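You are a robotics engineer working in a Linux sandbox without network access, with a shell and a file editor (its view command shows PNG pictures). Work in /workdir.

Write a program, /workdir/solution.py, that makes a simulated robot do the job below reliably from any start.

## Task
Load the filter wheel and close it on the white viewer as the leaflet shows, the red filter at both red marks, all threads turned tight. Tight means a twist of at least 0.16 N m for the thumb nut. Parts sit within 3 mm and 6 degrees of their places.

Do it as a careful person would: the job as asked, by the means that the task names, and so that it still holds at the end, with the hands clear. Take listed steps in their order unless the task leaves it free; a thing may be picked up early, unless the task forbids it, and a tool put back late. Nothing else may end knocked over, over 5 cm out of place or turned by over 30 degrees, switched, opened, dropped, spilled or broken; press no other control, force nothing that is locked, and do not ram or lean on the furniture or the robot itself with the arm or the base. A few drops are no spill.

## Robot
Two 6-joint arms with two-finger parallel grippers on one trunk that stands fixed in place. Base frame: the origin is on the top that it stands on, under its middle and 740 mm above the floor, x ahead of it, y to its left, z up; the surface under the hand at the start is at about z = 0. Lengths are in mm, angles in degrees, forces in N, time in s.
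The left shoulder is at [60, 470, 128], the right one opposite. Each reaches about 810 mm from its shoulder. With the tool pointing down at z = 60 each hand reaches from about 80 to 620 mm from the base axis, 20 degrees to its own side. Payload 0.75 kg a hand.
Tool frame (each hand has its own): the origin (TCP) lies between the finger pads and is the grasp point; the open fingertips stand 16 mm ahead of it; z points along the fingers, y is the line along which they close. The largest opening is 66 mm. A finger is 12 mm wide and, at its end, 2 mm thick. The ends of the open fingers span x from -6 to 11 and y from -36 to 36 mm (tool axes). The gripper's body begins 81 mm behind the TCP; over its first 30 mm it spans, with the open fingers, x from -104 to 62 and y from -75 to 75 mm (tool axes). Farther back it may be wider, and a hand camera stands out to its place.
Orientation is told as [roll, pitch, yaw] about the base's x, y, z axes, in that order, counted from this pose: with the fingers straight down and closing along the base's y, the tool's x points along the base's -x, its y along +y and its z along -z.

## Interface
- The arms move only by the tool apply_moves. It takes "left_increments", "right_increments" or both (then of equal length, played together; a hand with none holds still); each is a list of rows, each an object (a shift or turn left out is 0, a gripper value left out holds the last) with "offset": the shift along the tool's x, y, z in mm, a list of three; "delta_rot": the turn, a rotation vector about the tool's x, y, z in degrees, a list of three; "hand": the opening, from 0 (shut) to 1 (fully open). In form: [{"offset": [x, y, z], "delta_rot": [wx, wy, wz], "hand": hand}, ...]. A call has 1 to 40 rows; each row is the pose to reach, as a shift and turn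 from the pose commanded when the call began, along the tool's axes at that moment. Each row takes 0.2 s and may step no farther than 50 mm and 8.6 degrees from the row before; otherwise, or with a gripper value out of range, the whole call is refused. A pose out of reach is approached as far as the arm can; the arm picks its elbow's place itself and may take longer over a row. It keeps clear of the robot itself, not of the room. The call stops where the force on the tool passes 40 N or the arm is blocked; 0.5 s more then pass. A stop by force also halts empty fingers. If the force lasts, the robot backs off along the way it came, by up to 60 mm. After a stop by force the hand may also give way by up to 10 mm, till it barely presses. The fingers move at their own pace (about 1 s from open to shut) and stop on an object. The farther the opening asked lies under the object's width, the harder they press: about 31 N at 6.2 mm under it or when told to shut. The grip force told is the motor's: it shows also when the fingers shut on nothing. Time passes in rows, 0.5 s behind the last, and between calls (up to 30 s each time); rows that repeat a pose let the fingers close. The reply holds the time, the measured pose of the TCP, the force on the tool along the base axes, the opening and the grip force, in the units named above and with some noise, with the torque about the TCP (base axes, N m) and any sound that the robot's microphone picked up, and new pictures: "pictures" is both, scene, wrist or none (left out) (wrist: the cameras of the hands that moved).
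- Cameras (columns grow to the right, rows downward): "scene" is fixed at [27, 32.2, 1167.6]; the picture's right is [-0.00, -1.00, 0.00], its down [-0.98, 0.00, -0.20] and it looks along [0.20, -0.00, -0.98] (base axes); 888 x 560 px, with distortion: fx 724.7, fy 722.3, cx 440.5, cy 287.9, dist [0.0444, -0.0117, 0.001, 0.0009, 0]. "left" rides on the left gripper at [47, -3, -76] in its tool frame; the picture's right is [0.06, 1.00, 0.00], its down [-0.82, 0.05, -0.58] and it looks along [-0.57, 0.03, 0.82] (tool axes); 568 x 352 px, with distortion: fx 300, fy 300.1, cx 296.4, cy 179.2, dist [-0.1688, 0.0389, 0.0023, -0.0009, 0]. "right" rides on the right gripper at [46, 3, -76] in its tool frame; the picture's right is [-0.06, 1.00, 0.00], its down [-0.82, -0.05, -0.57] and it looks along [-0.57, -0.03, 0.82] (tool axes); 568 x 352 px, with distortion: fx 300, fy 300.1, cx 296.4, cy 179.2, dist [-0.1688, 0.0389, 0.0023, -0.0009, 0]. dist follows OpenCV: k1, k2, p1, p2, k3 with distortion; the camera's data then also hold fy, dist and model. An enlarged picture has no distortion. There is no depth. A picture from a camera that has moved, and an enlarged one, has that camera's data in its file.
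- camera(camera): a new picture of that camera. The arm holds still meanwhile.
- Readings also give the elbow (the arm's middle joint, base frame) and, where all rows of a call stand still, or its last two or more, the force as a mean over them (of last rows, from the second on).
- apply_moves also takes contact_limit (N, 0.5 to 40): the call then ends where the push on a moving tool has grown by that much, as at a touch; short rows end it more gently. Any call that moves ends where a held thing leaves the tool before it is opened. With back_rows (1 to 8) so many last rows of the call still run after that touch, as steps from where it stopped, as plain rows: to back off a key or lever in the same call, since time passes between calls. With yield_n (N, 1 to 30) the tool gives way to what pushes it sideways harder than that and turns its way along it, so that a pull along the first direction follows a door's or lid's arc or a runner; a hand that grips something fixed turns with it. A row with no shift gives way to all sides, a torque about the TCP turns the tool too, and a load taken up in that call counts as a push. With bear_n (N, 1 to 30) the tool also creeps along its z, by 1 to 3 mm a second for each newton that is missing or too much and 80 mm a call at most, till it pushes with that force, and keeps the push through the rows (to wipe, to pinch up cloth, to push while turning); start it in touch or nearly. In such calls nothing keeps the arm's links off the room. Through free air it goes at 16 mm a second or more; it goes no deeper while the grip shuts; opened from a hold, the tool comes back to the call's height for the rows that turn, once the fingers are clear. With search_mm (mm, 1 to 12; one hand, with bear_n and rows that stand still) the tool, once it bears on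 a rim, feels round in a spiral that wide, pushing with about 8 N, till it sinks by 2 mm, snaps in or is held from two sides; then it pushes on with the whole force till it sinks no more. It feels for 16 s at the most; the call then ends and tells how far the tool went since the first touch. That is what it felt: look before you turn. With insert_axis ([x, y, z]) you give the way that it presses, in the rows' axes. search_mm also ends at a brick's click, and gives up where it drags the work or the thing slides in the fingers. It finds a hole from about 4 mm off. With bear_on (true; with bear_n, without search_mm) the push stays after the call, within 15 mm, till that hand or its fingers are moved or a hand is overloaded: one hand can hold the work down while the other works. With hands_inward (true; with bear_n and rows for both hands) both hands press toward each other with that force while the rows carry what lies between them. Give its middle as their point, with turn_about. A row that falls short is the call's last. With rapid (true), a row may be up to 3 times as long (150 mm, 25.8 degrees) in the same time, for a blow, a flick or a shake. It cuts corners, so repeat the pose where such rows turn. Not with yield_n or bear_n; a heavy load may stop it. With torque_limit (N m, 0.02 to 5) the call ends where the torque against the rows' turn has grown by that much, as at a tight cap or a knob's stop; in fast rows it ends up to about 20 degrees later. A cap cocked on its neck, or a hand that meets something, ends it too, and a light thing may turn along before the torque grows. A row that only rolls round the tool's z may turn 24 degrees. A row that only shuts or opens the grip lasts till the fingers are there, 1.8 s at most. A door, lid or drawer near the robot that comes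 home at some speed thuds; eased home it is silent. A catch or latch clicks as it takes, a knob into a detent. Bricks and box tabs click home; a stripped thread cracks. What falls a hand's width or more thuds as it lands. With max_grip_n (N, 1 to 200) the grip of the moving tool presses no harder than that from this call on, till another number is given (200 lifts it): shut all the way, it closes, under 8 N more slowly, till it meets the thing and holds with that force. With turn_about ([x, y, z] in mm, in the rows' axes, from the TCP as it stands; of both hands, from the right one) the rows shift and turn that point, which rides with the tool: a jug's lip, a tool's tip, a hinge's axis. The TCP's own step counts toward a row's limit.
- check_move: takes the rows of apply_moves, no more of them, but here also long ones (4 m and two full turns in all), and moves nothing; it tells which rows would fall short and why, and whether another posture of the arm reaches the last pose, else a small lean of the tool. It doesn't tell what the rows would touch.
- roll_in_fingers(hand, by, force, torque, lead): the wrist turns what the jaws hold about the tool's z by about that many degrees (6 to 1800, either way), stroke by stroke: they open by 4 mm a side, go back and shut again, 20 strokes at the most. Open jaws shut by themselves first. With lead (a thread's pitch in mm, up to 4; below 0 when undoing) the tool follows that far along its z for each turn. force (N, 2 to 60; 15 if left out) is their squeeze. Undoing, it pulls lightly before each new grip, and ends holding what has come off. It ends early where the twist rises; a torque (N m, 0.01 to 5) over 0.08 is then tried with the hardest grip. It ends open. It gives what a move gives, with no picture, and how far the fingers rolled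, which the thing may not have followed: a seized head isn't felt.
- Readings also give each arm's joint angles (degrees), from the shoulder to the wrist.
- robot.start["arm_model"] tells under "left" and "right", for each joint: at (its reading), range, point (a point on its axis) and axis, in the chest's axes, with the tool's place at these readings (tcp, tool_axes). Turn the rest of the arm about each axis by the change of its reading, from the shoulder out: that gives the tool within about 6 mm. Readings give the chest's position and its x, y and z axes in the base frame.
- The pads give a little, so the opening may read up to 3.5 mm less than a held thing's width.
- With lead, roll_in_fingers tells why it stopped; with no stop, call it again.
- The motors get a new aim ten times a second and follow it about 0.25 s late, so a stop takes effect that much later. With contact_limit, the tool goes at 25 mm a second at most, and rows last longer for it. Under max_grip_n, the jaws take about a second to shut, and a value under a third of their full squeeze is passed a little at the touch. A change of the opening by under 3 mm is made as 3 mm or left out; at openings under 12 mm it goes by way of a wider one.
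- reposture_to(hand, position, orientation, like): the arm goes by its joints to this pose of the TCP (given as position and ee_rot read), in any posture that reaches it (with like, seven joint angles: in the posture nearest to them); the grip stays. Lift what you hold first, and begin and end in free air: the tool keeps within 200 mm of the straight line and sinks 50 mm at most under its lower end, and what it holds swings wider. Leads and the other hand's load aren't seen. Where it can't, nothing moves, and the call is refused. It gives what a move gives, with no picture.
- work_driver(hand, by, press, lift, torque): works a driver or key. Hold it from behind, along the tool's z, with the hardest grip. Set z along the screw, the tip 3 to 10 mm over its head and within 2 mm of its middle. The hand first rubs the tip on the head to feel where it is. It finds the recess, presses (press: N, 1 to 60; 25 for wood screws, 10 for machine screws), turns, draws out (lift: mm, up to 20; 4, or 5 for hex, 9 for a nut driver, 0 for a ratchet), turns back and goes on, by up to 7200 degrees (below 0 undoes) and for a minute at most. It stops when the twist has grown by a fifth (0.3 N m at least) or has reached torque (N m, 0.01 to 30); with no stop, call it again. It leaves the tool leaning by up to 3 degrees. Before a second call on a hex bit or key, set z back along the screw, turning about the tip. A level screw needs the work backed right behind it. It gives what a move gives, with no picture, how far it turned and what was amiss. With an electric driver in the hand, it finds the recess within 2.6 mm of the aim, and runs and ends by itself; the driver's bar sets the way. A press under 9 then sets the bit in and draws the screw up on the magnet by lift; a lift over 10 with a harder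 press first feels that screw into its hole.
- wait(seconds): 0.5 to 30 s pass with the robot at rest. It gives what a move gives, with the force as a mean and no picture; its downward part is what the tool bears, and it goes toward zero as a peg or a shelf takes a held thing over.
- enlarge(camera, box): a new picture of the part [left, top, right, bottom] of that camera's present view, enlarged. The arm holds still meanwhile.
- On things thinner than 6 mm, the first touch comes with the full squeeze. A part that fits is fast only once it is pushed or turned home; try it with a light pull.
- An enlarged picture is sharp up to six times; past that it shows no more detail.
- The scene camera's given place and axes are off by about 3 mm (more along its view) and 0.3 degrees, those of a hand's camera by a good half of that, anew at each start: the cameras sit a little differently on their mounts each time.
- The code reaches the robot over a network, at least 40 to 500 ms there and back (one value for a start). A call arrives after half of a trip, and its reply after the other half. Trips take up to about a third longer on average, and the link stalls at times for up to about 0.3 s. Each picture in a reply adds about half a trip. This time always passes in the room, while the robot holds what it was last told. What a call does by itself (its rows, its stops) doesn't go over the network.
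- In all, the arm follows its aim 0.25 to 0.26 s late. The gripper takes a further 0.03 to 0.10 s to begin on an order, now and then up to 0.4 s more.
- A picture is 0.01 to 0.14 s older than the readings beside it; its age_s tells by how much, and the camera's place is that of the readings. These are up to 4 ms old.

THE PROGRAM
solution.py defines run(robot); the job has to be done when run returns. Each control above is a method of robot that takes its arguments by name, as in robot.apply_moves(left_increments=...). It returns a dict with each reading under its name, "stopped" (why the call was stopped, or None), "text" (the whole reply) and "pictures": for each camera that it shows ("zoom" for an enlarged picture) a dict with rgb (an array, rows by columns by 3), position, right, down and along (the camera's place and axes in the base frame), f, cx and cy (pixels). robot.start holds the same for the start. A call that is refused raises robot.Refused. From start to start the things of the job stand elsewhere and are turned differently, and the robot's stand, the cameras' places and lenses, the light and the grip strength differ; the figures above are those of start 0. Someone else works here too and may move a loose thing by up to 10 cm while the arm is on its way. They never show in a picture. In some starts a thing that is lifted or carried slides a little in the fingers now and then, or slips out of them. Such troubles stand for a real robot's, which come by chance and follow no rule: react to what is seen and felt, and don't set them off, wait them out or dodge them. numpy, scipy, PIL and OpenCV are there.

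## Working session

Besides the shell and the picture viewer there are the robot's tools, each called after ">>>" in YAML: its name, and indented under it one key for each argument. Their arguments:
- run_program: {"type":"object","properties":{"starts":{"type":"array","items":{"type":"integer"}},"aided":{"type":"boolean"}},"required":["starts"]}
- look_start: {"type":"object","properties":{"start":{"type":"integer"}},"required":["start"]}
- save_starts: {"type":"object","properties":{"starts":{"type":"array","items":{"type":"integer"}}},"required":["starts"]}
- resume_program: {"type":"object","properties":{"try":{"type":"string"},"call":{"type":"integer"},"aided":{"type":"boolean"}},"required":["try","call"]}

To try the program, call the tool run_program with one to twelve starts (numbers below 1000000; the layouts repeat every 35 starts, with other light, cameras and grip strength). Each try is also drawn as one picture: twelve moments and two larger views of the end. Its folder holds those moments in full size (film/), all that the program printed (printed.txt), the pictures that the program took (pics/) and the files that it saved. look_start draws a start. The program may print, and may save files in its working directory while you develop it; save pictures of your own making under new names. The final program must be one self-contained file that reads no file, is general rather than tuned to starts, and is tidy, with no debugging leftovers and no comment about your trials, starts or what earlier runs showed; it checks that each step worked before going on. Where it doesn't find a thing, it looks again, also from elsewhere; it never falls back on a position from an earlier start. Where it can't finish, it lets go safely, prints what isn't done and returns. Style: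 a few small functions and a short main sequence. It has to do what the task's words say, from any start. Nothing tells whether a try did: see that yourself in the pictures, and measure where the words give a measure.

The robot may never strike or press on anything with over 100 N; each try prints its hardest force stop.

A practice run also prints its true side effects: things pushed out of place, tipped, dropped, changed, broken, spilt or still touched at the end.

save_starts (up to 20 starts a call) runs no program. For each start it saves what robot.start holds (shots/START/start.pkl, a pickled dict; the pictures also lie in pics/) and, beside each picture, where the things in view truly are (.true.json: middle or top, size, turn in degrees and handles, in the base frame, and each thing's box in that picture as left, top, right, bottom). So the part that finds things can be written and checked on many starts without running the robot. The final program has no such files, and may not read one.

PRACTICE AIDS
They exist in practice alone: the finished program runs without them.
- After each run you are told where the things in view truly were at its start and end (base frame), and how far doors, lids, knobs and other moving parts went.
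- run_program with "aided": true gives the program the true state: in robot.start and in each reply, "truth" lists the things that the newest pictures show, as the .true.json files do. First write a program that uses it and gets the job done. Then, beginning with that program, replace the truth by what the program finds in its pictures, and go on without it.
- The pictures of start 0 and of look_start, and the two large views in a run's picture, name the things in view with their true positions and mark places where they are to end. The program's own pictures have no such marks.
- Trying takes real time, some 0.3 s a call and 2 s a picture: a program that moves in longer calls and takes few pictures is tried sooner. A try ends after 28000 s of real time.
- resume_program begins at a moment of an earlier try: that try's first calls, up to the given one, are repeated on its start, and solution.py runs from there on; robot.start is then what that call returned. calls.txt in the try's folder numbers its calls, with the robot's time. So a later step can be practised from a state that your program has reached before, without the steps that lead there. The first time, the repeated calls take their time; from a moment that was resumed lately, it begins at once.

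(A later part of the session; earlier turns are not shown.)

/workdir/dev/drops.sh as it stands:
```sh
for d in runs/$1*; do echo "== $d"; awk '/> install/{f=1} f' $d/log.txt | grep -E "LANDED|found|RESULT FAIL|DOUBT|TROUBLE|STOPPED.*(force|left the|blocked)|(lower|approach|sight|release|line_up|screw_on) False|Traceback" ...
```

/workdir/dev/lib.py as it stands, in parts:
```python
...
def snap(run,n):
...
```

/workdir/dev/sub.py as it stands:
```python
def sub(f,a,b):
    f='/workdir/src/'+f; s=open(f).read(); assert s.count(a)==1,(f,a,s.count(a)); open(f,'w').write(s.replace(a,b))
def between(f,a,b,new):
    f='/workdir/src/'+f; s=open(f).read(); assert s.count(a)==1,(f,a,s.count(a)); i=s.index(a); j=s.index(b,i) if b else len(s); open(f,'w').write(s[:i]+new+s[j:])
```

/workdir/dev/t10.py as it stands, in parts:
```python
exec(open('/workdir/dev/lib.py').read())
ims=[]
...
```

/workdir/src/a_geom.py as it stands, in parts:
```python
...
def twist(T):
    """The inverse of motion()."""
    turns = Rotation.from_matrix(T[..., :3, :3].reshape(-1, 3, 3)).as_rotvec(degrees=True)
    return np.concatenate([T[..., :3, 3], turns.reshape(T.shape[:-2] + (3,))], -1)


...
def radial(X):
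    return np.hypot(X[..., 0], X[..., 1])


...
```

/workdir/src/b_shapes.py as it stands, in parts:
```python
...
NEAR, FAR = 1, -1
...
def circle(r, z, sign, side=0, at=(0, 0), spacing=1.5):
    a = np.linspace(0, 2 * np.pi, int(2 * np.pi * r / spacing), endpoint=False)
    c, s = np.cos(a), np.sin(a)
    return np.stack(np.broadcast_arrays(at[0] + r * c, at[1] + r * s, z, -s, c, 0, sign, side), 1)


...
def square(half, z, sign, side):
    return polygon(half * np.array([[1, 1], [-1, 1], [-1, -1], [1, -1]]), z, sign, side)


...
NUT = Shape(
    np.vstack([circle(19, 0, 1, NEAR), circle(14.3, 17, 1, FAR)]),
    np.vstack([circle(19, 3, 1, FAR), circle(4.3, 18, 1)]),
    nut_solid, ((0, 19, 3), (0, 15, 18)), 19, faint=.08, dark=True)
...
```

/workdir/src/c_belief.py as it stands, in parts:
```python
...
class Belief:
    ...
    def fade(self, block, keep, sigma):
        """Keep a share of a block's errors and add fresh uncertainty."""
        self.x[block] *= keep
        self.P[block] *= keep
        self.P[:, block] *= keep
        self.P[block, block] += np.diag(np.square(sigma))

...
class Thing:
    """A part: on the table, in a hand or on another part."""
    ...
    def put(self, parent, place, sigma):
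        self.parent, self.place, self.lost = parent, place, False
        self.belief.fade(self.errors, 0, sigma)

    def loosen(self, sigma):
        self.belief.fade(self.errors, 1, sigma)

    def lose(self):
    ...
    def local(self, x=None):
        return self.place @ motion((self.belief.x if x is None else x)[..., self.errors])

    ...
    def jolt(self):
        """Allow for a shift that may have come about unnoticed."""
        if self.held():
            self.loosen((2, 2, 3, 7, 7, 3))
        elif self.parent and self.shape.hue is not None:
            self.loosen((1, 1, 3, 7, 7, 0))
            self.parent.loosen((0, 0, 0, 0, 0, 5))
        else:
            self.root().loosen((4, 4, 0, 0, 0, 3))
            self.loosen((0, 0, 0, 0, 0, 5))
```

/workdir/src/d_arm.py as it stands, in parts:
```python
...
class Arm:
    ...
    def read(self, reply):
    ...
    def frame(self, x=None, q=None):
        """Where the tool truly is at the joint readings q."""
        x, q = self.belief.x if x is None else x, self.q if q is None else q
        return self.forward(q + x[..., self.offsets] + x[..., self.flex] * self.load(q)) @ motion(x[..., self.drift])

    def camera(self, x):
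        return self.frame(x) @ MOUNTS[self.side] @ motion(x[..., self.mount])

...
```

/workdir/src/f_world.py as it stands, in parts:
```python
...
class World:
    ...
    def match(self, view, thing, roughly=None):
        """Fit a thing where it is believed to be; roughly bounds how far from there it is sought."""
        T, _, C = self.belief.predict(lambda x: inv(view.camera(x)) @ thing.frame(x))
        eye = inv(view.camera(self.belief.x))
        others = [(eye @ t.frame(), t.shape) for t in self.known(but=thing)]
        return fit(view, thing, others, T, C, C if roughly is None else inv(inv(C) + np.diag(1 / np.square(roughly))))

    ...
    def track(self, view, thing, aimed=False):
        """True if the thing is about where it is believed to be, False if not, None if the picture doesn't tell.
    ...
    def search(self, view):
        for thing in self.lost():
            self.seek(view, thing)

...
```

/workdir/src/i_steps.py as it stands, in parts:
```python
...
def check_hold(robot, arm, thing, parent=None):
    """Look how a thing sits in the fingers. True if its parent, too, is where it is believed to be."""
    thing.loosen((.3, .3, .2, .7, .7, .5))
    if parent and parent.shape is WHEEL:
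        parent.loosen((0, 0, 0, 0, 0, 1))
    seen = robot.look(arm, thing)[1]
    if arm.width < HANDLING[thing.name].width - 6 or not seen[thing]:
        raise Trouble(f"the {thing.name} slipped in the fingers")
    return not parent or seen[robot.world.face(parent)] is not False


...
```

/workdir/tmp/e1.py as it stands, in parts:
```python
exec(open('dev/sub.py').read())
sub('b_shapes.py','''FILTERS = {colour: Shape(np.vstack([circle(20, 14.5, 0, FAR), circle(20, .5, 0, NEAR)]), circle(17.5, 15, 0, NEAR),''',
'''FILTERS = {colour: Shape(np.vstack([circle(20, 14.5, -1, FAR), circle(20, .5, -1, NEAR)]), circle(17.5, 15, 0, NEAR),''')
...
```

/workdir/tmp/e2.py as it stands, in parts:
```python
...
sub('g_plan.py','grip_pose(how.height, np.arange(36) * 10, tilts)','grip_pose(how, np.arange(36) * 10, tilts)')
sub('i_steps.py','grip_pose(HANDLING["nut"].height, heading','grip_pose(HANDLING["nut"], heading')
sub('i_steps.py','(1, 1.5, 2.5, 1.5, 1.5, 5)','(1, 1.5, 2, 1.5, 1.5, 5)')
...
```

View /workdir/tmp/a.png

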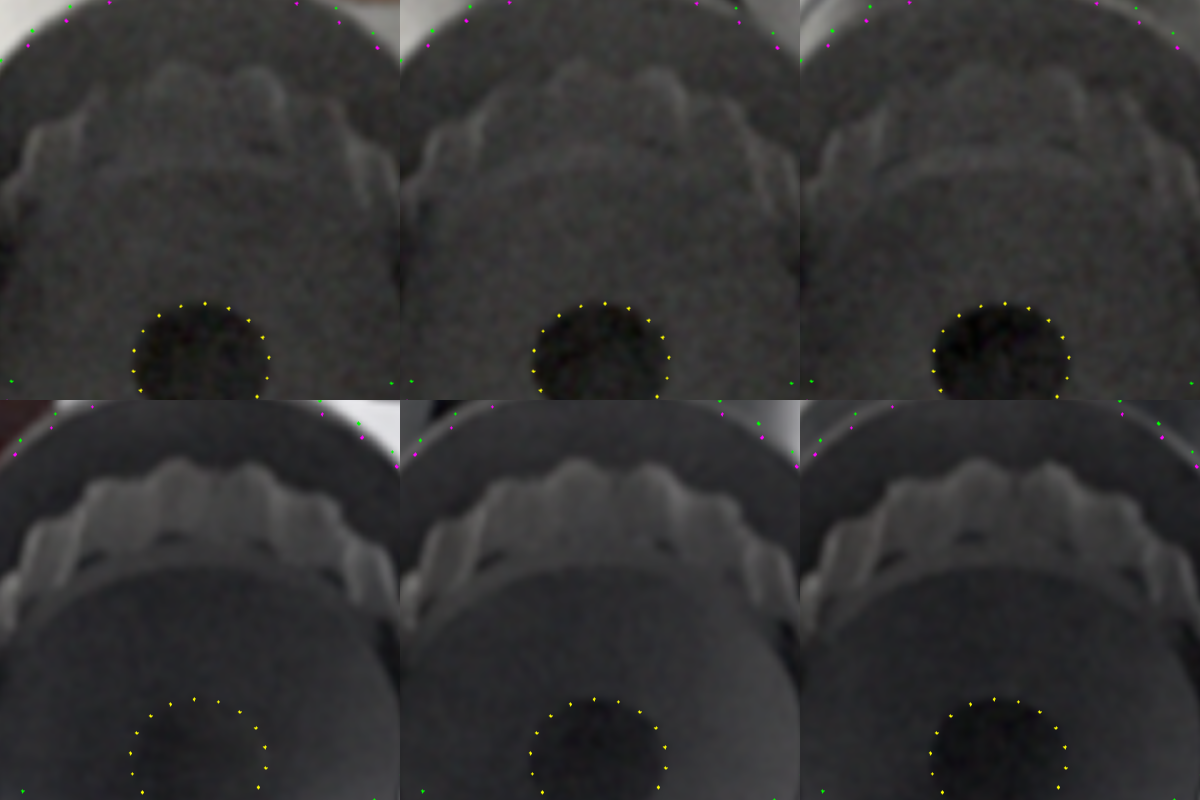

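```bash
cd /workdir && cat > dev/an25.py <<'EOF'
import re,glob,sys,numpy as np
rows={}
for d in sorted(glob.glob('/workdir/runs/*_start*')):
    r=d.split('/')[-1]
    if int(r[:3]) not in [int(a) for a in sys.argv[1:]]: continue
    held=None; phase=''
    for l in open(d+'/log.txt'):
        m=re.search(r'> pick_up \w+ (\w+)',l)
        if m: held=m.group(1); phase='*'; continue
        if '> lower' in l: phase='L'
        if '> line_up' in l or '> carry' in l: phase=''
        if '> let_go' in l or '> recover' in l or '> clasp' in l and phase!='*' or ' roll ' in l: held=None
        if held and re.search(r' v\d+ ',l):
            ms=re.findall(held[:3]+r' ([\d.]+)/(\d+)/w[\d.]+/b\d+ \[([^\]]*)\]',l)
            if len(ms)==2:
                s0,s1=float(ms[0][0]),float(ms[1][0]); v=np.array(ms[1][2].split(),float)
                if s1>.68 and s1-int(ms[1][1])/150>s0-int(ms[0][1])/150+.15 and phase!='L':
                    rows.setdefault(held if held in('nut','wheel','cover') else 'filter',[]).append((s0,f"{s0:.2f}>{s1:.2f}{phase} l{np.hypot(*v[:2]):.1f} z{v[2]:.1f} t{np.hypot(*v[3:5]):.0f}"+(f" {held[:3]}" if held not in('nut','wheel','cover') else '')))
for k,r in rows.items(): print(k,'; '.join(x[1] for x in sorted(r)))
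EOF
python3 dev/an25.py 28 31 32 33 34
```

```text
filter 0.07>0.98 l0.2 z-5.2 t1 pur; 0.17>0.99 l0.4 z-8.1 t2 yel; 0.18>0.79 l0.1 z-3.9 t11 ora; 0.39>0.96 l1.3 z-3.9 t5 pur; 0.40>0.97 l1.0 z-3.8 t4 pur; 0.45>1.00 l0.8 z-4.9 t0 blu; 0.56>0.84 l1.9 z-3.9 t2 red; 0.60>0.92 l0.9 z-1.9 t1 red; 0.60>0.97 l1.2 z-4.1 t1 blu; 0.61>0.98 l0.3 z-3.5 t2 red; 0.63>0.94 l1.1 z-1.7 t1 blu; 0.67>1.00 l0.1 z-2.3 t2 blu; 0.68>0.77 l0.6 z-1.4 t2 gre; 0.68>0.88 l1.7 z-2.5 t3 ora; 0.68>1.00 l0.2 z-2.5 t0 yel; 0.71>0.89* l1.3 z-1.2 t4 red; 0.72>0.97 l0.6 z0.7 t5 red; 0.74>0.90* l1.6 z-1.4 t5 red; 0.74>0.97 l0.8 z0.9 t3 pur; 0.76>0.96 l1.2 z1.3 t5 red; 0.76>0.98 l0.4 z0.4 t5 yel; 0.77>0.95 l0.7 z-0.4 t3 ora; 0.90>1.00 l0.1 z-2.7 t1 blu; 0.96>0.97 l0.2 z-2.3 t0 ora
cover 0.40>0.91 l0.6 z-2.7 t2; 0.45>0.87 l0.6 z-3.2 t3; 0.52>0.91 l1.2 z-0.4 t0; 0.77>0.93 l0.1 z-2.8 t0
nut 0.40>0.79 l0.4 z-2.7 t2; 0.54>0.83 l1.4 z-2.1 t1; 0.54>0.84 l1.6 z-3.2 t2; 0.58>0.82 l1.6 z-3.1 t2; 0.59>0.78 l0.8 z0.6 t3; 0.62>0.84 l0.8 z-1.3 t1; 0.63>0.80 l1.7 z-2.6 t2; 0.63>0.81 l1.3 z-2.7 t2; 0.65>0.83 l0.3 z-2.1 t2; 0.66>0.85 l0.8 z-2.5 t3; 0.67>0.89 l1.1 z-0.9 t1; 0.74>0.87 l0.2 z-3.0 t2; 0.77>0.93 l0.3 z-2.0 t2
wheel 0.46>0.94 l0.4 z-6.5 t1; 0.52>0.96 l0.6 z-4.6 t0
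```

```bash
cd /workdir && cat > dev/t11.py <<'EOF'
exec(open('/workdir/dev/lib.py').read())
import re
seqs=[]
for d in sorted(glob.glob('/workdir/runs/*_start*')):
    r=d.split('/')[-1]
    if int(r[:3]) not in (28,31,33,34): continue
    cur=None
    for l in open(d+'/log.txt'):
        if re.search(r'> pick_up \w+ nut',l): cur=[]; seqs.append((r,cur))
        elif cur is not None and re.search(r'> lower|> let_go|> recover|DROPPING|STOPPED',l): cur=None
        elif cur is not None:
            m=re.search(r' v(\d+) nut| v(\d+) .*\| nut',l)
            if m: cur.append(int(m[1] or m[2]))
def loosen(self,sigma,pivot=0):
    lever=np.eye(6); lever[0,4],lever[1,3]=-np.radians(pivot),np.radians(pivot)
    self.belief.P[self.errors,self.errors]+=lever*np.square(sigma)@lever.T
old=Thing.jolt
def variant(k):
    Thing.jolt=old if k=='a' else lambda self: loosen(self,(.5,.5,3.5,6,6,3),.72*self.shape.top) if self.held() else old(self)
    z={'a':0,'b':0,'c':1,'d':0,'e':3}[k]
    NUT.key=np.vstack([circle(19,z,1,NEAR),circle(14.3,17,1,FAR)])
    NUT.more=np.vstack([circle(19,3,1,0 if k=='d' else FAR),circle(4.3,18,1)])
res={k:[] for k in sys.argv[1]}
for r,ns in seqs:
    if len(ns)<3: continue
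    S=[snap(r,n) for n in ns[:4]]; line=r[1:3]+'_'+r[9:]
    for k in res:
        variant(k); first=None; state=None; sh=[]
        for w,v in S:
            t=w.things['nut']; t.edges=np.vstack([NUT.key,NUT.more]); keep=w.belief.x.copy(),w.belief.P.copy(),t.place
            if state is not None:
                t.put(t.parent,inv(t.parent.frame())@v.camera(w.belief.x)@state[0],(0,)*6); w.belief.P[t.errors,t.errors]=state[1]; t.loosen((.3,.3,.2,.7,.7,.5))
            ok=w.track(v,t,True); T=inv(v.camera(w.belief.x))@t.frame(); m=w.match(v,t); sh.append(m.share if m else 0)
            state=T,w.belief.P[t.errors,t.errors].copy()*(1 if first is not None else .3)
            if first is None: first=T; f0=twist(inv(keep[2])@t.local())
            w.belief.x,w.belief.P,t.place=keep
        d=twist(inv(first)@T); res[k].append([radial(d),d[2],radial(d[3:]),min(sh),f0[2]])
        line+=f" | {k} l{radial(d):.1f} z{d[2]:.1f} t{radial(d[3:]):.0f} s{min(sh):.2f}"
    if max(max(x[-1][0],abs(x[-1][1])) for x in res.values())>1: print(line,flush=True)
for k,x in res.items(): x=np.array(x); print(k,len(x),'rms',np.sqrt((x[:,:3]**2).mean(0)),'share',x[:,3].mean(),x[:,3].min(),'first z',x[:,4].mean(),x[:,4].std())
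EOF
time python3 dev/t11.py abcd
```

```text
28_72 | a l0.6 z-2.0 t2 s0.78 | b l0.1 z-0.3 t0 s0.58 | c l0.3 z-0.3 t0 s0.69 | d l0.1 z-0.2 t0 s0.67
28_98 | a l0.2 z-1.5 t2 s0.68 | b l0.2 z-1.4 t1 s0.68 | c l0.2 z-0.4 t0 s0.76 | d l0.0 z0.2 t0 s0.62
31_105 | a l0.8 z-2.9 t2 s0.74 | b l0.6 z-2.7 t2 s0.77 | c l0.6 z-2.2 t1 s0.77 | d l0.1 z0.0 t0 s0.67
31_109 | a l0.2 z-2.0 t2 s0.91 | b l0.2 z-2.0 t2 s0.91 | c l0.1 z-0.2 t0 s0.88 | d l0.0 z0.1 t0 s0.67
31_110 | a l1.2 z-2.0 t2 s0.70 | b l0.1 z-0.1 t0 s0.63 | c l0.2 z-0.2 t0 s0.66 | d l0.1 z-0.0 t0 s0.68
31_112 | a l0.8 z-2.7 t3 s0.68 | b l0.8 z-2.5 t2 s0.68 | c l0.3 z-0.0 t1 s0.66 | d l0.1 z-0.1 t1 s0.70
33_103 | a l1.7 z-3.4 t2 s0.60 | b l1.2 z-1.2 t2 s0.60 | c l0.7 z-0.3 t1 s0.69 | d l0.2 z-0.0 t0 s0.61
33_105 | a l1.4 z-3.1 t3 s0.80 | b l0.2 z-0.2 t0 s0.59 | c l1.1 z-2.5 t2 s0.80 | d l0.0 z-0.0 t0 s0.69
34_109 | a l0.3 z-2.2 t2 s0.78 | b l0.3 z-2.0 t2 s0.77 | c l0.1 z-0.3 t0 s0.74 | d l0.2 z-1.6 t3 s0.67
34_110 | a l1.1 z-0.8 t1 s0.62 | b l1.1 z-0.8 t1 s0.62 | c l1.2 z-0.5 t1 s0.67 | d l1.0 z-0.7 t1 s0.62
34_118 | a l1.9 z-2.9 t2 s0.79 | b l0.1 z-0.1 t0 s0.62 | c l0.2 z-0.2 t0 s0.63 | d l0.0 z0.2 t0 s0.67
34_119 | a l0.3 z-3.6 t2 s0.70 | b l0.3 z-3.7 t2 s0.70 | c l0.2 z-3.7 t2 s0.71 | d l0.3 z-3.8 t1 s0.65
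a 38 rms [0.61 1.44 1.21] share 0.7193844925222113 0.5507246376811594 first z -0.051479086626018015 0.18960323211049618
b 38 rms [0.36 1.03 0.89] share 0.702526828846561 0.5507246376811594 first z -0.051479086626018015 0.18960323211049618
c 38 rms [0.37 0.84 0.75] share 0.7277869974889885 0.5507246376811594 first z -0.029334971221409677 0.15969298140404267
d 38 rms [0.21 0.7  0.62] share 0.6615844655539256 0.5217391304347826 first z 0.11083380711450405 0.16463740055695306
real	1m22.015s
user	2m16.837s
sys	0m0.464s
```

```bash
cd /workdir && python3 - <<'EOF'
s=open('dev/t11.py').read()
a=s.index("    z={'a'"); b=s.index("res={k")
s=s[:a]+"""    z,s0,s3={'a':(0,1.5,0),'d':(0,1.5,1.5),'e':(0,1.5,3),'f':(0,3,3),'g':(.5,2.5,2.5),'h':(1,1.5,3)}[k]
    NUT.key=np.vstack([circle(19,z,1,NEAR,spacing=s0),circle(14.3,17,1,FAR)])
    NUT.more=np.vstack([circle(19,3,1,FAR),circle(4.3,18,1)]+([circle(19,3,1,NEAR,spacing=s3)] if s3 else []))
"""+s[b:]
s=s.replace("min(sh),f0[2]]","min(sh),f0[2],sh[0]]").replace("x[:,4].std())","x[:,4].std().round(2),'first share',x[:,5].mean().round(2),np.sort(x[:,5])[:3])").replace("x[:,3].mean(),x[:,3].min(),'first z',x[:,4].mean()","x[:,3].mean().round(2),x[:,3].min().round(2),'first z',x[:,4].mean().round(2)")
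open('dev/t11.py','w').write(s)
EOF
python3 dev/t11.py adefgh | cut -c1-200
```

```text
28_72 | a l0.6 z-2.0 t2 s0.78 | d l0.1 z-0.2 t0 s0.66 | e l0.1 z-0.2 t0 s0.60 | f l0.1 z-0.2 t0 s0.73 | g l0.1 z-0.3 t0 s0.78 | h l0.2 z-0.3 t0 s0.74
28_97 | a l0.1 z0.1 t0 s0.58 | d l0.1 z0.0 t0 s0.52 | e l0.1 z0.1 t0 s0.55 | f l1.0 z-0.6 t4 s0.61 | g l0.1 z0.1 t0 s0.54 | h l0.0 z0.1 t0 s0.59
28_98 | a l0.2 z-1.5 t2 s0.68 | d l0.0 z0.2 t0 s0.61 | e l0.2 z-1.5 t2 s0.64 | f l0.2 z-1.7 t2 s0.80 | g l0.1 z-0.1 t0 s0.69 | h l0.1 z-0.3 t0 s0.76
31_105 | a l0.8 z-2.9 t2 s0.74 | d l0.1 z0.0 t0 s0.67 | e l0.1 z0.0 t0 s0.63 | f l0.0 z0.0 t0 s0.65 | g l0.1 z-0.1 t0 s0.68 | h l0.2 z-0.1 t0 s0.64
31_109 | a l0.2 z-2.0 t2 s0.91 | d l0.0 z0.1 t0 s0.67 | e l0.1 z0.1 t0 s0.71 | f l0.3 z-2.1 t2 s0.79 | g l0.1 z0.1 t0 s0.68 | h l0.0 z-0.3 t0 s0.82
31_110 | a l1.2 z-2.0 t2 s0.70 | d l0.1 z-0.0 t0 s0.68 | e l0.1 z-0.1 t0 s0.68 | f l0.1 z-0.0 t0 s0.67 | g l0.0 z-0.1 t0 s0.70 | h l0.1 z-0.1 t0 s0.69
31_112 | a l0.8 z-2.7 t3 s0.68 | d l0.1 z-0.1 t1 s0.70 | e l0.1 z-0.1 t1 s0.67 | f l0.1 z-0.1 t1 s0.70 | g l0.0 z-0.2 t1 s0.72 | h l0.1 z-0.1 t1 s0.70
33_103 | a l1.7 z-3.4 t2 s0.60 | d l0.2 z-0.0 t0 s0.61 | e l0.2 z-0.0 t1 s0.59 | f l0.2 z-0.0 t0 s0.66 | g l0.2 z-0.1 t0 s0.67 | h l0.6 z-0.6 t1 s0.70
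33_105 | a l1.4 z-3.1 t3 s0.80 | d l0.1 z-0.1 t0 s0.69 | e l0.0 z-0.1 t0 s0.64 | f l0.1 z-0.1 t0 s0.67 | g l0.2 z-0.2 t0 s0.67 | h l0.3 z-0.2 t1 s0.66
34_109 | a l0.3 z-2.2 t2 s0.78 | d l0.3 z-1.4 t3 s0.67 | e l0.2 z-1.6 t3 s0.67 | f l0.3 z-1.4 t3 s0.68 | g l0.2 z-1.4 t2 s0.80 | h l0.1 z-0.3 t0 s0.73
34_110 | a l1.1 z-0.8 t1 s0.62 | d l1.0 z-0.7 t1 s0.62 | e l0.9 z-0.6 t1 s0.60 | f l0.7 z-0.3 t0 s0.65 | g l0.9 z-0.5 t0 s0.65 | h l1.2 z-0.5 t1 s0.67
34_118 | a l1.9 z-2.9 t2 s0.79 | d l0.0 z0.2 t0 s0.67 | e l0.0 z0.2 t0 s0.64 | f l0.0 z0.2 t0 s0.67 | g l0.1 z-0.2 t0 s0.69 | h l0.2 z-0.2 t0 s0.67
34_119 | a l0.3 z-3.6 t2 s0.70 | d l0.3 z-3.8 t1 s0.64 | e l0.3 z-3.8 t1 s0.69 | f l0.3 z-3.8 t2 s0.61 | g l0.3 z-3.7 t2 s0.66 | h l0.2 z-3.8 t2 s0.69
a 38 rms [0.61 1.44 1.21] share 0.72 0.55 first z -0.05 0.19 first share 0.94 [0.74 0.75 0.79]
d 38 rms [0.22 0.69 0.66] share 0.66 0.52 first z 0.11 0.17 first share 0.8 [0.66 0.67 0.71]
e 38 rms [0.21 0.73 0.64] share 0.67 0.53 first z 0.04 0.18 first share 0.86 [0.7  0.73 0.74]
f 38 rms [0.25 0.8  0.98] share 0.68 0.56 first z 0.07 0.17 first share 0.83 [0.66 0.72 0.72]
g 38 rms [0.21 0.67 0.51] share 0.69 0.54 first z 0.04 0.16 first share 0.85 [0.67 0.72 0.74]
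h 38 rms [0.28 0.65 0.5 ] share 0.71 0.57 first z -0.0 0.16 first share 0.87 [0.72 0.75 0.78]
```

```bash
cd /workdir && cat > /tmp/e5.py <<'EOF'
exec(open('/workdir/dev/sub.py').read())
sub('b_shapes.py',"np.vstack([circle(19, 0, 1, NEAR), circle(14.3, 17, 1, FAR)])","np.vstack([circle(19, 1, 1, NEAR), circle(14.3, 17, 1, FAR)])")
sub('b_shapes.py',"np.vstack([circle(19, 3, 1, FAR), circle(4.3, 18, 1)])","np.vstack([circle(19, 3, 1, FAR), circle(19, 3, 1, NEAR, spacing=3), circle(4.3, 18, 1)])")
sub('c_belief.py','''    def loosen(self, sigma):
        self.belief.fade(self.errors, 1, sigma)
''','''    def loosen(self, sigma, pivot=0):
        """Add uncertainty; tilts are about a point at the height pivot."""
        lever = np.eye(6)
        lever[0, 4], lever[1, 3] = np.radians([-pivot, pivot])
        self.belief.P[self.errors, self.errors] += lever * np.square(sigma) @ lever.T
''')
sub('c_belief.py',"self.loosen((2, 2, 3, 7, 7, 3))","self.loosen((.6, .6, 4, 7, 7, 3), pivot=.72 * self.shape.top)")
sub('i_steps.py',"HANDLING[thing.name].width - 6 or not seen[thing]:","HANDLING[thing.name].width - 6 or parent and not seen[thing]:")
EOF
python3 /tmp/e5.py; f() { grep -vE "TRUTH|> (let_go|clasp|sight|approach)" | sed -E 's/ +/ /g; s/^([0-9]+) c[0-9]+/\1/' | cut -c1-$1; }; for s in 101 102 113; do echo == $s; grep -B5 "slipped in the" runs/034_start$s/log.txt | head -6 | f 175; done; echo == 114; grep -B7 "cannot be brought" runs/034_start114/log.txt | head -8| f 150; echo == 115; grep -B3 "line_up False" runs/034_start115/log.txt | f 190
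```

```text
== 101
298 v69 pur 0.92/0/w0.73/b1 [-0. -0. 0.1 -0. 0.1 0. ] | whe 0.91/6/w0.32/b1 [ 0.4 0.5 -0.3 0.1 -0.1 -0.2] | cov 1.00/1/w0.06/b1 [-0. -0.2 -0. -0.1 0. -0. ] | red 1.00/1/w0.36/
298 < [ 0.1 -0.3 5. -0.8 -0.4 0.2] over 10.9
298 > lower purple wheel
300 mv r [0.0, 1.8, 0.0, 0.0, 0.0, 0.0] miss [0.07, -0.7, 0.06, 0.12, -0.56, -0.0] F [-2.0, -4.5, 5.9]
300 v70 pur 0.17/1/w0.12/b1 [-0.1 -0.2 -0. 0.3 0. -0. ] | pur 0.64/3/w0.42/b9 [-0.2 -0. 1.5 7.3 7.9 -0. ] | whe 0.91/13/w0.29/b3 [ 0.1 0.2 0.4 0.9 0.7 -1.5] | cov 0.98/1/w0.06
300 TROUBLE the purple slipped in the fingers
== 102
255 v75 gre 0.90/0/w0.71/b1 [ 0. -0. 0.2 -0. 0. 0. ] | whe 0.90/4/w0.29/b1 [-0.5 -0.2 -0.1 0.2 -0. -0. ] | pur 1.00/0/w0.36/b1 | red 1.00/0/w0.67/b0 | vie 0.89/3/w0.15/b1 [-0.
255 < [ 0. -0. 5. 0.1 -0.1 -0. ] over 9.6
255 > lower green wheel
256 mv r [0.0, 1.72, 0.0, 0.0, 0.0, 0.0] miss [-0.02, -0.46, -0.41, -0.09, -0.05, 0.32] F [-3.3, -5.7, 6.9]
256 v76 gre 0.20/1/w0.15/b1 [-0.2 0.3 0.3 0. -0. -0. ] | gre 0.68/3/w0.48/b8 [-1.1 1.8 -0.3 9.2 5.6 0.1] | whe 0.88/7/w0.25/b3 [ 0.5 0.5 1. 0.7 -0.3 0.8] | pur 1.00/2/w0.38/b1
256 TROUBLE the green slipped in the fingers
== 113
83 mv l [0.0, -6.54, -9.01, 0.78, 15.22, -3.41] miss [0.19, 0.18, -0.35, -0.14, 0.09, -0.19] F [1.4, -1.6, -6.4]
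83 > carry wheel viewer
90 mv l [-29.04, 30.6, -47.02, 25.15, -0.95, -188.5] miss [-0.37, -1.06, 0.48, 0.1, 0.37, 0.08] F [1.2, -3.8, 0.3]
90 > line_up wheel viewer
90 v26 whe 0.20/11/w0.08/b2 [-0.3 0.4 -0.9 1.1 0.9 -0.2] | whe 0.55/9/w0.23/b14 [ 1.6 -1. -8.3 -1.7 1.5 1.1] | vie 0.73/1/w0.09/b2 [-0. -0.9 -0.6 -0.1 0. -0. ] | vie 0.69/1/w0
90 TROUBLE the wheel slipped in the fingers
== 114
210 > pick_up right red
212 width 38.4 q [ 68.5 3. 133.3 11.6 50.5 -129.2]
214 mv r [-0.0, -3.48, -1.67, -1.02, 4.97, 1.78] miss [0.12, -0.55, 0.24, -0.17, -0.16, 0.48] F [0.6, 0.2, -4.3]
214 v52 red 0.74/4/w0.58/b6 [-0.3 -1.1 -0.5 -1.2 3.6 0. ] | red 0.90/1/w0.71/b11 [-1.3 -0.9 -1.4 2.7 4.1 0. ]
216 mv r [-0.0, -10.32, -10.65, -2.23, 20.39, 5.68] miss [-0.12, 0.11, -0.16, 0.26, -0.02, -0.6] F [0.5, 0.3, -3.9]
216 > carry red wheel
216 TROUBLE the red cannot be brought to its place
== 115
101 mv l [-0.04, 0.0, 0.0, 0.14, 0.21, -0.11] miss [0.09, 0.06, -0.12, 0.1, 0.17, 0.04] F [-2.4, 4.7, -4.7]
102 mv l [-0.09, 0.0, 0.0, -0.1, -0.06, -0.04] miss [0.03, -0.07, 0.16, -0.04, -0.56, -0.0] F [5.4, -5.7, -1.0]
102 v28 whe 0.91/0/w0.39/b2 [-0. 0. -0. 0. -0. -0.] | vie 0.37/0/w0.04/b1 [ 0. -0.1 -0.1 -0. 0. -0. ] | vie 0.43/0/w0.05/b8 [-0. -0.1 -0.2 0. 0. 0.4]
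102 < line_up False over 56.9
--
105 v29 whe 0.91/0/w0.39/b2 [-0. 0. -0. 0. -0. -0.] | vie 0.61/2/w0.06/b1 [ 0. 0.3 0.8 0. -0. -0. ] | vie 0.59/1/w0.06/b8 [ 0. 0.4 0.7 -0. -0. -0.2]
106 mv l [0.0, -0.31, 0.97, -0.06, -0.58, 0.04] miss [-0.0, 0.16, 0.41, 0.04, -0.52, -0.09] F [6.5, -8.6, -0.5]
106 v30 whe 0.94/0/w0.40/b2 [-0. 0. -0. -0. -0. -0.] | vie 0.41/2/w0.04/b1 [-0. -0.5 -0.3 -0.1 0. -0. ] | vie 0.11/5/w0.01/b9 [-0.2 -7.5 0.1 -0. -0. -7.2]
106 < line_up False over 49.4
```

```bash
cd /workdir && ls && wc -l src/*.py && cat build.sh && cat src/a_geom.py src/b_shapes.py
```

```text
__pycache__
build.sh
dev
pics
runs
shots
solution.py
src
start0
tmp
wip
   64 src/a_geom.py
  109 src/b_shapes.py
   95 src/c_belief.py
  125 src/d_arm.py
  167 src/e_view.py
  145 src/f_world.py
  138 src/g_plan.py
  143 src/h_job.py
  410 src/i_steps.py
   91 src/z_debug.py
 1487 total
#!/bin/bash
cd /workdir
if [ "$1" = final ]; then cat src/[a-y]_*.py > solution.py; else cat src/[a-z]_*.py > solution.py; fi
python3 -m py_compile solution.py && wc -l solution.py
"""Load the filter wheel on the white viewer and close it, as the leaflet shows.

Models of the parts are fitted to the edges in the pictures. A Kalman filter
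keeps the parts' poses together with the errors of the arms and cameras, and
the arms are steered by it. Lengths are in mm, angles in degrees.
"""
from dataclasses import dataclass, replace
from typing import Callable

import cv2
import numpy as np
from numpy.linalg import inv, norm
from scipy.ndimage import gaussian_filter1d
from scipy.spatial.transform import Rotation


class Trouble(Exception):
    """A step did not work."""


# ------------------------------------------------------------- rigid motions

def motion(d):
    """4 x 4 poses from shifts and rotation vectors, given as (..., 6)."""
    d = np.array(d, float)
    T = np.zeros(d.shape[:-1] + (4, 4))
    turns = Rotation.from_rotvec(d[..., 3:].reshape(-1, 3), degrees=True)
    T[..., :3, :3] = turns.as_matrix().reshape(d.shape[:-1] + (3, 3))
    T[..., :3, 3] = d[..., :3]
    T[..., 3, 3] = 1
    return T


def pose(x=0, y=0, z=0, rx=0, ry=0, rz=0):
    return motion(np.stack(np.broadcast_arrays(x, y, z, rx, ry, rz), -1))


def twist(T):
    """The inverse of motion()."""
    turns = Rotation.from_matrix(T[..., :3, :3].reshape(-1, 3, 3)).as_rotvec(degrees=True)
    return np.concatenate([T[..., :3, 3], turns.reshape(T.shape[:-2] + (3,))], -1)


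def rotate(T, X):
    return X @ np.swapaxes(T[..., :3, :3], -1, -2)


def apply(T, X):
    return rotate(T, X) + T[..., None, :3, 3]


def radial(X):
    return np.hypot(X[..., 0], X[..., 1])


def heading(T):
    return np.degrees(np.arctan2(T[..., 1, 0], T[..., 0, 0]))


def wrap(angle, period=360):
    return (angle + period / 2) % period - period / 2


DOWN = pose(ry=180)


# ----------------------------------------------------------------- the parts
# An edge sample is: point, tangent, contrast (1: brighter, or more coloured, outside;
# -1: inside; 0: either) and the side from which it shows (NEAR, FAR or 0: any).

NEAR, FAR = 1, -1
SIX = pose(rz=np.arange(6) * 60)[:, :2, 0]
HUES = dict(red=0, orange=25, yellow=51, green=130, blue=222, purple=277)


def circle(r, z, sign, side=0, at=(0, 0), spacing=1.5):
    a = np.linspace(0, 2 * np.pi, int(2 * np.pi * r / spacing), endpoint=False)
    c, s = np.cos(a), np.sin(a)
    return np.stack(np.broadcast_arrays(at[0] + r * c, at[1] + r * s, z, -s, c, 0, sign, side), 1)


def polygon(corners, z, sign, side=0, spacing=1.5):
    P = np.c_[corners, np.broadcast_to(z, len(corners))]
    return np.array([[*a + (b - a) * t, *(b - a) / norm(b - a), sign, side]
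                     for a, b in zip(P, np.roll(P, -1, 0)) for t in np.arange(.12, .9, spacing / norm(b - a))])


def square(half, z, sign, side):
    return polygon(half * np.array([[1, 1], [-1, 1], [-1, -1], [1, -1]]), z, sign, side)


def hexagon(across, z, sign, side=0):
    return polygon(SIX * across / 3 ** .5, z, sign, side)


def holes(r, z, sign, side=0):
    return np.vstack([circle(r, z, sign, side, 52 * c) for c in SIX])


def sixfold(X):
    """Distance from the nearest hole's axis, and across the hub's flats from its middle."""
    a, r = wrap(np.arctan2(X[..., 1], X[..., 0]), np.pi / 3), radial(X)
    return np.hypot(r * np.cos(a) - 52, r * np.sin(a)), r * np.cos(abs(a) - np.pi / 6)


def viewer_solid(X):
    box = abs(X[..., :2]).max(-1) < np.minimum(87.5, 125 - X[..., 2])
    post = radial(X) < np.select([X[..., 2] < 42, X[..., 2] < 75], [16, 6], 3)
    return box & (X[..., 2] < 40) | post


def wheel_solid(X):
    (hole, hub), z = sixfold(X), X[..., 2]
    return (z < 9) & (radial(X) < 78) & (hole > np.where(z < 3, 17, 20.3)) | (hub < np.minimum(14, 42.5 - z))


def cover_solid(X):
    hole, hub = sixfold(X)
    return (radial(X) < np.where(X[..., 2] < 3, 78, 21.5)) & (hole > 17) & (hub > 14.4)


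def filter_solid(X):
    return (radial(X) < 19.6) & ((radial(X) > 17.8) | (X[..., 2] < 5))


def nut_solid(X):
    return radial(X) < np.where(X[..., 2] < 3, 19, np.minimum(14.8, 31 - X[..., 2]))


def leaflet_solid(X):
    return (abs(X[..., 1]) < 210) & (X[..., 0] > .585 * X[..., 2] + 2)


@dataclass
class Shape:
    key: np.ndarray      # edges that are found without knowing how the part is turned
    more: np.ndarray     # its other edges
    solid: Callable
    blocks: tuple        # what a hand keeps clear of: half side, radius round it, top
    radius: float
    period: float = 0    # turn after which it looks the same; 0 if the turn needn't be sought
    faint: float = .1    # least contrast of an edge
    pivot: float = 0     # x of the key's middle
    hue: float = None
    dark: bool = False

    @property
    def top(self):
        return self.blocks[-1][2]


VIEWER = Shape(
    np.vstack([circle(19, 40.9, 1, at=(52, 0)), circle(16.6, 40.9, -1, at=(52, 0))]),
    np.vstack([square(87.4, 38.6, -1, FAR), square(88, 1.5, 0, NEAR), circle(16, 42.6, 0, FAR),
               circle(16, 40.5, 1, NEAR), polygon([[79.2, 0], [86.2, -5.2], [86.2, 5.2]], 40.9, 1)]),
    viewer_solid, ((88, 0, 41), (0, 6, 88)), 124, period=360, faint=.03, pivot=52)
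WHEEL = Shape(
    np.vstack([circle(78, 9, 1, FAR), circle(78, 0, 1, NEAR)]),
    np.vstack([holes(17, 0, -1, FAR), holes(17, 3, -1, NEAR), hexagon(25, 30, -1, FAR), circle(6.2, 30, 1)]),
    wheel_solid, ((0, 78, 9), (0, 16.2, 30)), 78, period=60, faint=.05, dark=True)
COVER = Shape(
    np.vstack([circle(78, 3, 0, FAR), circle(78, 0, 0, NEAR), circle(22, 3, 1, NEAR)]),
    np.vstack([holes(17, 0, 0, FAR), holes(17, 3, 0, NEAR), hexagon(28.7, 16, 0), circle(21.5, 15.6, 0, FAR)]),
    cover_solid, ((0, 78, 3), (0, 22, 16)), 78, period=60, faint=.015)
NUT = Shape(
    np.vstack([circle(19, 1, 1, NEAR), circle(14.3, 17, 1, FAR)]),
    np.vstack([circle(19, 3, 1, FAR), circle(19, 3, 1, NEAR, spacing=3), circle(4.3, 18, 1)]),
    nut_solid, ((0, 19, 3), (0, 15, 18)), 19, faint=.08, dark=True)
LEAFLET = Shape(
    polygon([[3, 211], [3, -211], [155, -211], [155, 211]], [5, 5, 265, 265], -1, spacing=10),
    np.empty((0, 8)), leaflet_solid, ((0, -999, 265),), 300, faint=.03)
FILTERS = {colour: Shape(np.vstack([circle(20, 14.5, -1, FAR), circle(20, .5, -1, NEAR)]), circle(17.5, 15, 0, NEAR),
                         filter_solid, ((0, 20, 15),), 20, faint=.06, hue=hue) for colour, hue in HUES.items()}
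```

```bash
cd /workdir && cat src/c_belief.py src/d_arm.py
```

```text
# ------------------------------------------------------------ what is known

class Belief:
    """Kalman filter whose state is made of blocks of six errors each."""

    def __init__(self):
        self.x, self.P = np.zeros(0), np.zeros((0, 0))

    def block(self, sigma):
        self.x, self.P = np.pad(self.x, (0, 6)), np.pad(self.P, (0, 6))
        block = slice(len(self.x) - 6, len(self.x))
        self.fade(block, 0, sigma)
        return block

    def fade(self, block, keep, sigma):
        """Keep a share of a block's errors and add fresh uncertainty."""
        self.x[block] *= keep
        self.P[block] *= keep
        self.P[:, block] *= keep
        self.P[block, block] += np.diag(np.square(sigma))

    def predict(self, frame):
        """The pose that frame(state) gives, its Jacobian and its covariance."""
        T = frame(self.x + np.eye(len(self.x) + 1, len(self.x), -1) * 1e-3)
        J = twist(inv(T[0]) @ T[1:]).T * 1e3
        return T[0], J, J @ self.P @ J.T + 1e-6 * np.eye(6)

    def update(self, frame, fitted, weight):
        """Take in a pose that was fitted to edges with the given information matrix."""
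        T, J, C = self.predict(frame)
        loose = C + FIT_NOISE
        goal = T @ motion(C @ inv(loose) @ twist(inv(T) @ fitted))
        for _ in range(3):
            self.x = self.x + self.P @ J.T @ inv(C) @ twist(inv(frame(self.x)) @ goal)
        P = self.P - self.P @ J.T @ weight @ inv(np.eye(6) + loose @ weight) @ J @ self.P
        self.P = (P + P.T) / 2


FIT_NOISE = np.diag(np.square([.15, .15, .25, .25, .25, .15]))
ANYWHERE = (40, 40, .3, .1, .1, 10)      # of a thing on the table
ASKEW = (2, 2, 3, 4, 4, 5)               # of a thing in or on its seat
FALLEN = (20, 20, 8, 12, 12, 10)         # of a thing that has fallen onto others


class Thing:
    """A part: on the table, in a hand or on another part."""

    def __init__(self, belief, name, shape):
        self.belief, self.name, self.shape = belief, name, shape
        self.edges = np.vstack([shape.key, shape.more])
        self.errors = belief.block(ANYWHERE)
        self.parent, self.place = None, np.eye(4)
        self.lost, self.fell, self.losses = True, False, 0
        self.seat = None     # the parent and the place on it that it is being brought to

    def put(self, parent, place, sigma):
        self.parent, self.place, self.lost = parent, place, False
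        self.belief.fade(self.errors, 0, sigma)

    def loosen(self, sigma, pivot=0):
        """Add uncertainty; tilts are about a point at the height pivot."""
        lever = np.eye(6)
        lever[0, 4], lever[1, 3] = np.radians([-pivot, pivot])
        self.belief.P[self.errors, self.errors] += lever * np.square(sigma) @ lever.T

    def lose(self):
        self.fell = self.fell or self.frame()[2, 3] > 2
        self.parent, self.place, self.lost = None, pose(rz=heading(self.frame())), True
        self.losses += 1

    def local(self, x=None):
        return self.place @ motion((self.belief.x if x is None else x)[..., self.errors])

    def frame(self, x=None):
        return self.parent.frame(x) @ self.local(x) if self.parent else self.local(x)

    def held(self):
        return isinstance(self.parent, Arm)

    def root(self):
        """The lowest part of the stack that this one is in."""
        return self.parent.root() if isinstance(self.parent, Thing) else self

    def jolt(self):
        """Allow for a shift that may have come about unnoticed."""
        if self.held():
            self.loosen((.6, .6, 4, 7, 7, 3), pivot=.72 * self.shape.top)
        elif self.parent and self.shape.hue is not None:
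            self.loosen((1, 1, 3, 7, 7, 0))
            self.parent.loosen((0, 0, 0, 0, 0, 5))
        else:
            self.root().loosen((4, 4, 0, 0, 0, 3))
            self.loosen((0, 0, 0, 0, 0, 5))


# ------------------------------------------------------------------ the arms

MOUNTS = dict(left=motion([46.56, -2.64, -76.56, -28.09, -26.47, 83.64]),
              right=motion([46.36, 2.73, -76.72, -26.87, -28.53, 90.23]))
LOWEST = dict(left=[-75.5, -85, 20, -150, -95, -168], right=[-60, -85, 20, -150, -95, -168])
HIGHEST = dict(left=[60, 76, 158, 150, 120, 168], right=[75.5, 76, 158, 150, 120, 168])
TIP, PAD = 17.3, 2.6     # tool z of the fingertips, and tool x of their middle
SHOULDER, ELBOW = 1, 2
FRICTION = np.array([.1, .6, .42, .1, .2, .12])     # how far a joint trails its command
LEAST_STEP = np.array([.04, .3, .9, .1, .1, .3])
SAG = np.array([0, -.75, -.6, 0, 0, 0])
OFFSETS = np.array([1.3, .8, .8, 2.4, 2.1, 2.4])    # of the joints' readings
FLEX = np.array([.01, .7, .7, .5, .5, .01])         # of the joints under their load
DRIFT = np.array([.8, .8, .8, .2, .2, .2])          # what the joints' errors don't explain


class Arm:
    def __init__(self, belief, start, side):
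        self.belief, self.side = belief, side
        model = start["arm_model"][side]
        points = np.array(model["point"] + [model["tcp"]])
        self.base = points[1] + start["chest position"]
        self.links = norm(points[3::2] - points[1:-1:2], axis=1)
        self.offsets, self.flex = belief.block(OFFSETS), belief.block(FLEX)
        self.drift = belief.block(DRIFT)
        self.mount = belief.block([1.2, 1.2, 1.2, .2, .2, .2])
        self.slack, self.opening, self.q = np.zeros(6), 66, None
        self.balked = []     # joint readings that it failed to reach
        self.read(start)

    def read(self, reply):
        T = pose(*reply[self.side + "_position"])
        T[:3, :3] = Rotation.from_euler("xyz", reply[self.side + "_ee_rot"], degrees=True).as_matrix()
        q = self.joints(T @ DOWN)
        if self.q is not None:
            keep = np.exp(-norm((q - self.q) / [150, 100, 100, 150, 150, 400]))
            self.belief.fade(self.drift, keep, DRIFT * np.sqrt(1 - keep ** 2))
        self.q, self.width = q, reply[self.side + "_gripper_width"]

    def forward(self, q):
        a, b, c, d, e, f = np.moveaxis(q, -1, 0)
        upper, fore, hand = self.links
        return (pose(*self.base, rz=a) @ pose(ry=b) @ pose(z=upper, ry=c) @ pose(z=fore, rz=d)
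                @ pose(ry=e) @ pose(z=hand, rz=f))

    def joints(self, T, least_bend=0):
        """Inverse of forward(); where T is out of reach the elbow comes out with its least bend."""
        upper, fore, hand = self.links
        wrist = T[..., :3, 3] - hand * T[..., :3, 2] - self.base
        cosine = ((wrist ** 2).sum(-1) - upper ** 2 - fore ** 2) / (2 * upper * fore)
        c = np.arccos(np.clip(cosine, -1, np.cos(np.radians(least_bend))))
        b = np.arctan2(radial(wrist), wrist[..., 2]) - np.arctan2(fore * np.sin(c), upper + fore * np.cos(c))
        a, b, c = np.degrees([np.arctan2(wrist[..., 1], wrist[..., 0]), b, c])
        R = pose(ry=-b - c) @ pose(rz=-a) @ T
        d, e, f = np.degrees([np.arctan2(R[..., 1, 2], R[..., 0, 2]), np.arccos(R[..., 2, 2].clip(-1, 1)),
                              np.arctan2(R[..., 2, 1], -R[..., 2, 0])])
        return np.stack([a, b, c, d, e, f], -1)

    @staticmethod
    def load(q):
        """Gravity's torque on each joint, as a share of about its largest."""
        _, b, c, d, e, _ = np.moveaxis(np.radians(q), -1, 0)
        fore = np.sin(b + c)
        pitch = fore * np.cos(e) * np.cos(d) + np.cos(b + c) * np.sin(e)
        return np.stack([0 * b, .6 * (np.sin(b) + fore), fore, -fore * np.sin(e) * np.sin(d), pitch, 0 * b], -1)

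    def frame(self, x=None, q=None):
        """Where the tool truly is at the joint readings q."""
        x, q = self.belief.x if x is None else x, self.q if q is None else q
        return self.forward(q + x[..., self.offsets] + x[..., self.flex] * self.load(q)) @ motion(x[..., self.drift])

    def camera(self, x):
        return self.frame(x) @ MOUNTS[self.side] @ motion(x[..., self.mount])

    def aim(self, tool):
        """The joint readings at which the tool truly is at this pose."""
        q = self.joints(tool)
        for _ in range(3):
            q = self.joints(tool @ inv(self.frame(q=q)) @ self.forward(q), least_bend=16)
        return q

    def nudge(self, goal, point):
        """Like aim() for a point that rides on the tool, but joints that would hardly move stay still.

        Friction spoils small moves of the big joints, so the wrist makes up for them.
        """
        q, free = self.aim(goal @ inv(point)), np.ones(6, bool)
        for joint in (ELBOW, SHOULDER, 0, 5, 3, 4):
            if abs(q - self.q)[joint] < LEAST_STEP[joint]:
                free[joint] = False
                q = self.nearest(goal, point, free)
        return q

    def nearest(self, goal, point, free):
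        """The joint readings that bring the point nearest to its goal when only the free joints move."""
        q, weights = self.q, [1, 1, .5, .4, .4, .4]
        for _ in range(3):
            T = self.frame(q=q + np.eye(7, 6, -1) * .01) @ point
            effect = (twist(inv(T[0]) @ T[1:]) * weights).T * 100
            q = q + np.linalg.pinv(effect * free) @ (twist(inv(T[0]) @ goal) * weights) * free
        return q

    def rows(self, path, pace):
        """Joint readings and commands, row by row, that lead through the joint readings in path."""
        q, slack, steps = self.q, self.slack, []
        for goal in path:
            slack = np.where(abs(goal - q) > .01, np.sign(goal - q) * FRICTION, slack.clip(-FRICTION, FRICTION))
            T = self.forward(q + np.outer(np.linspace(0, 1, 21), goal - q))
            d = twist(inv(T[:-1]) @ T[1:]) * 20
            count = int(max(norm(d[:, :3], axis=1).max() / 48, norm(d[:, 3:], axis=1).max() / 8.2) / pace + 1.5)
            ramp = np.minimum(np.minimum(np.arange(1, count + 1), np.arange(count, 0, -1)), 2.5).cumsum()
            steps += [(q + (goal - q) * share, slack) for share in ramp / ramp[-1]]
            q = goal
        return steps

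    def command(self, q, slack):
        return self.forward(q + slack + SAG * self.load(q))


def finger(width, lengths):
    """Corners of one finger's cross-sections in the tool frame, at these lengths from its tip."""
    return np.array([[PAD - .02 * s + x * (6 + .25 * s), width / 2 + y * (2 + .42 * s), TIP - s]
                     for s in lengths for x in (-1, 1) for y in (0, 1)])
```

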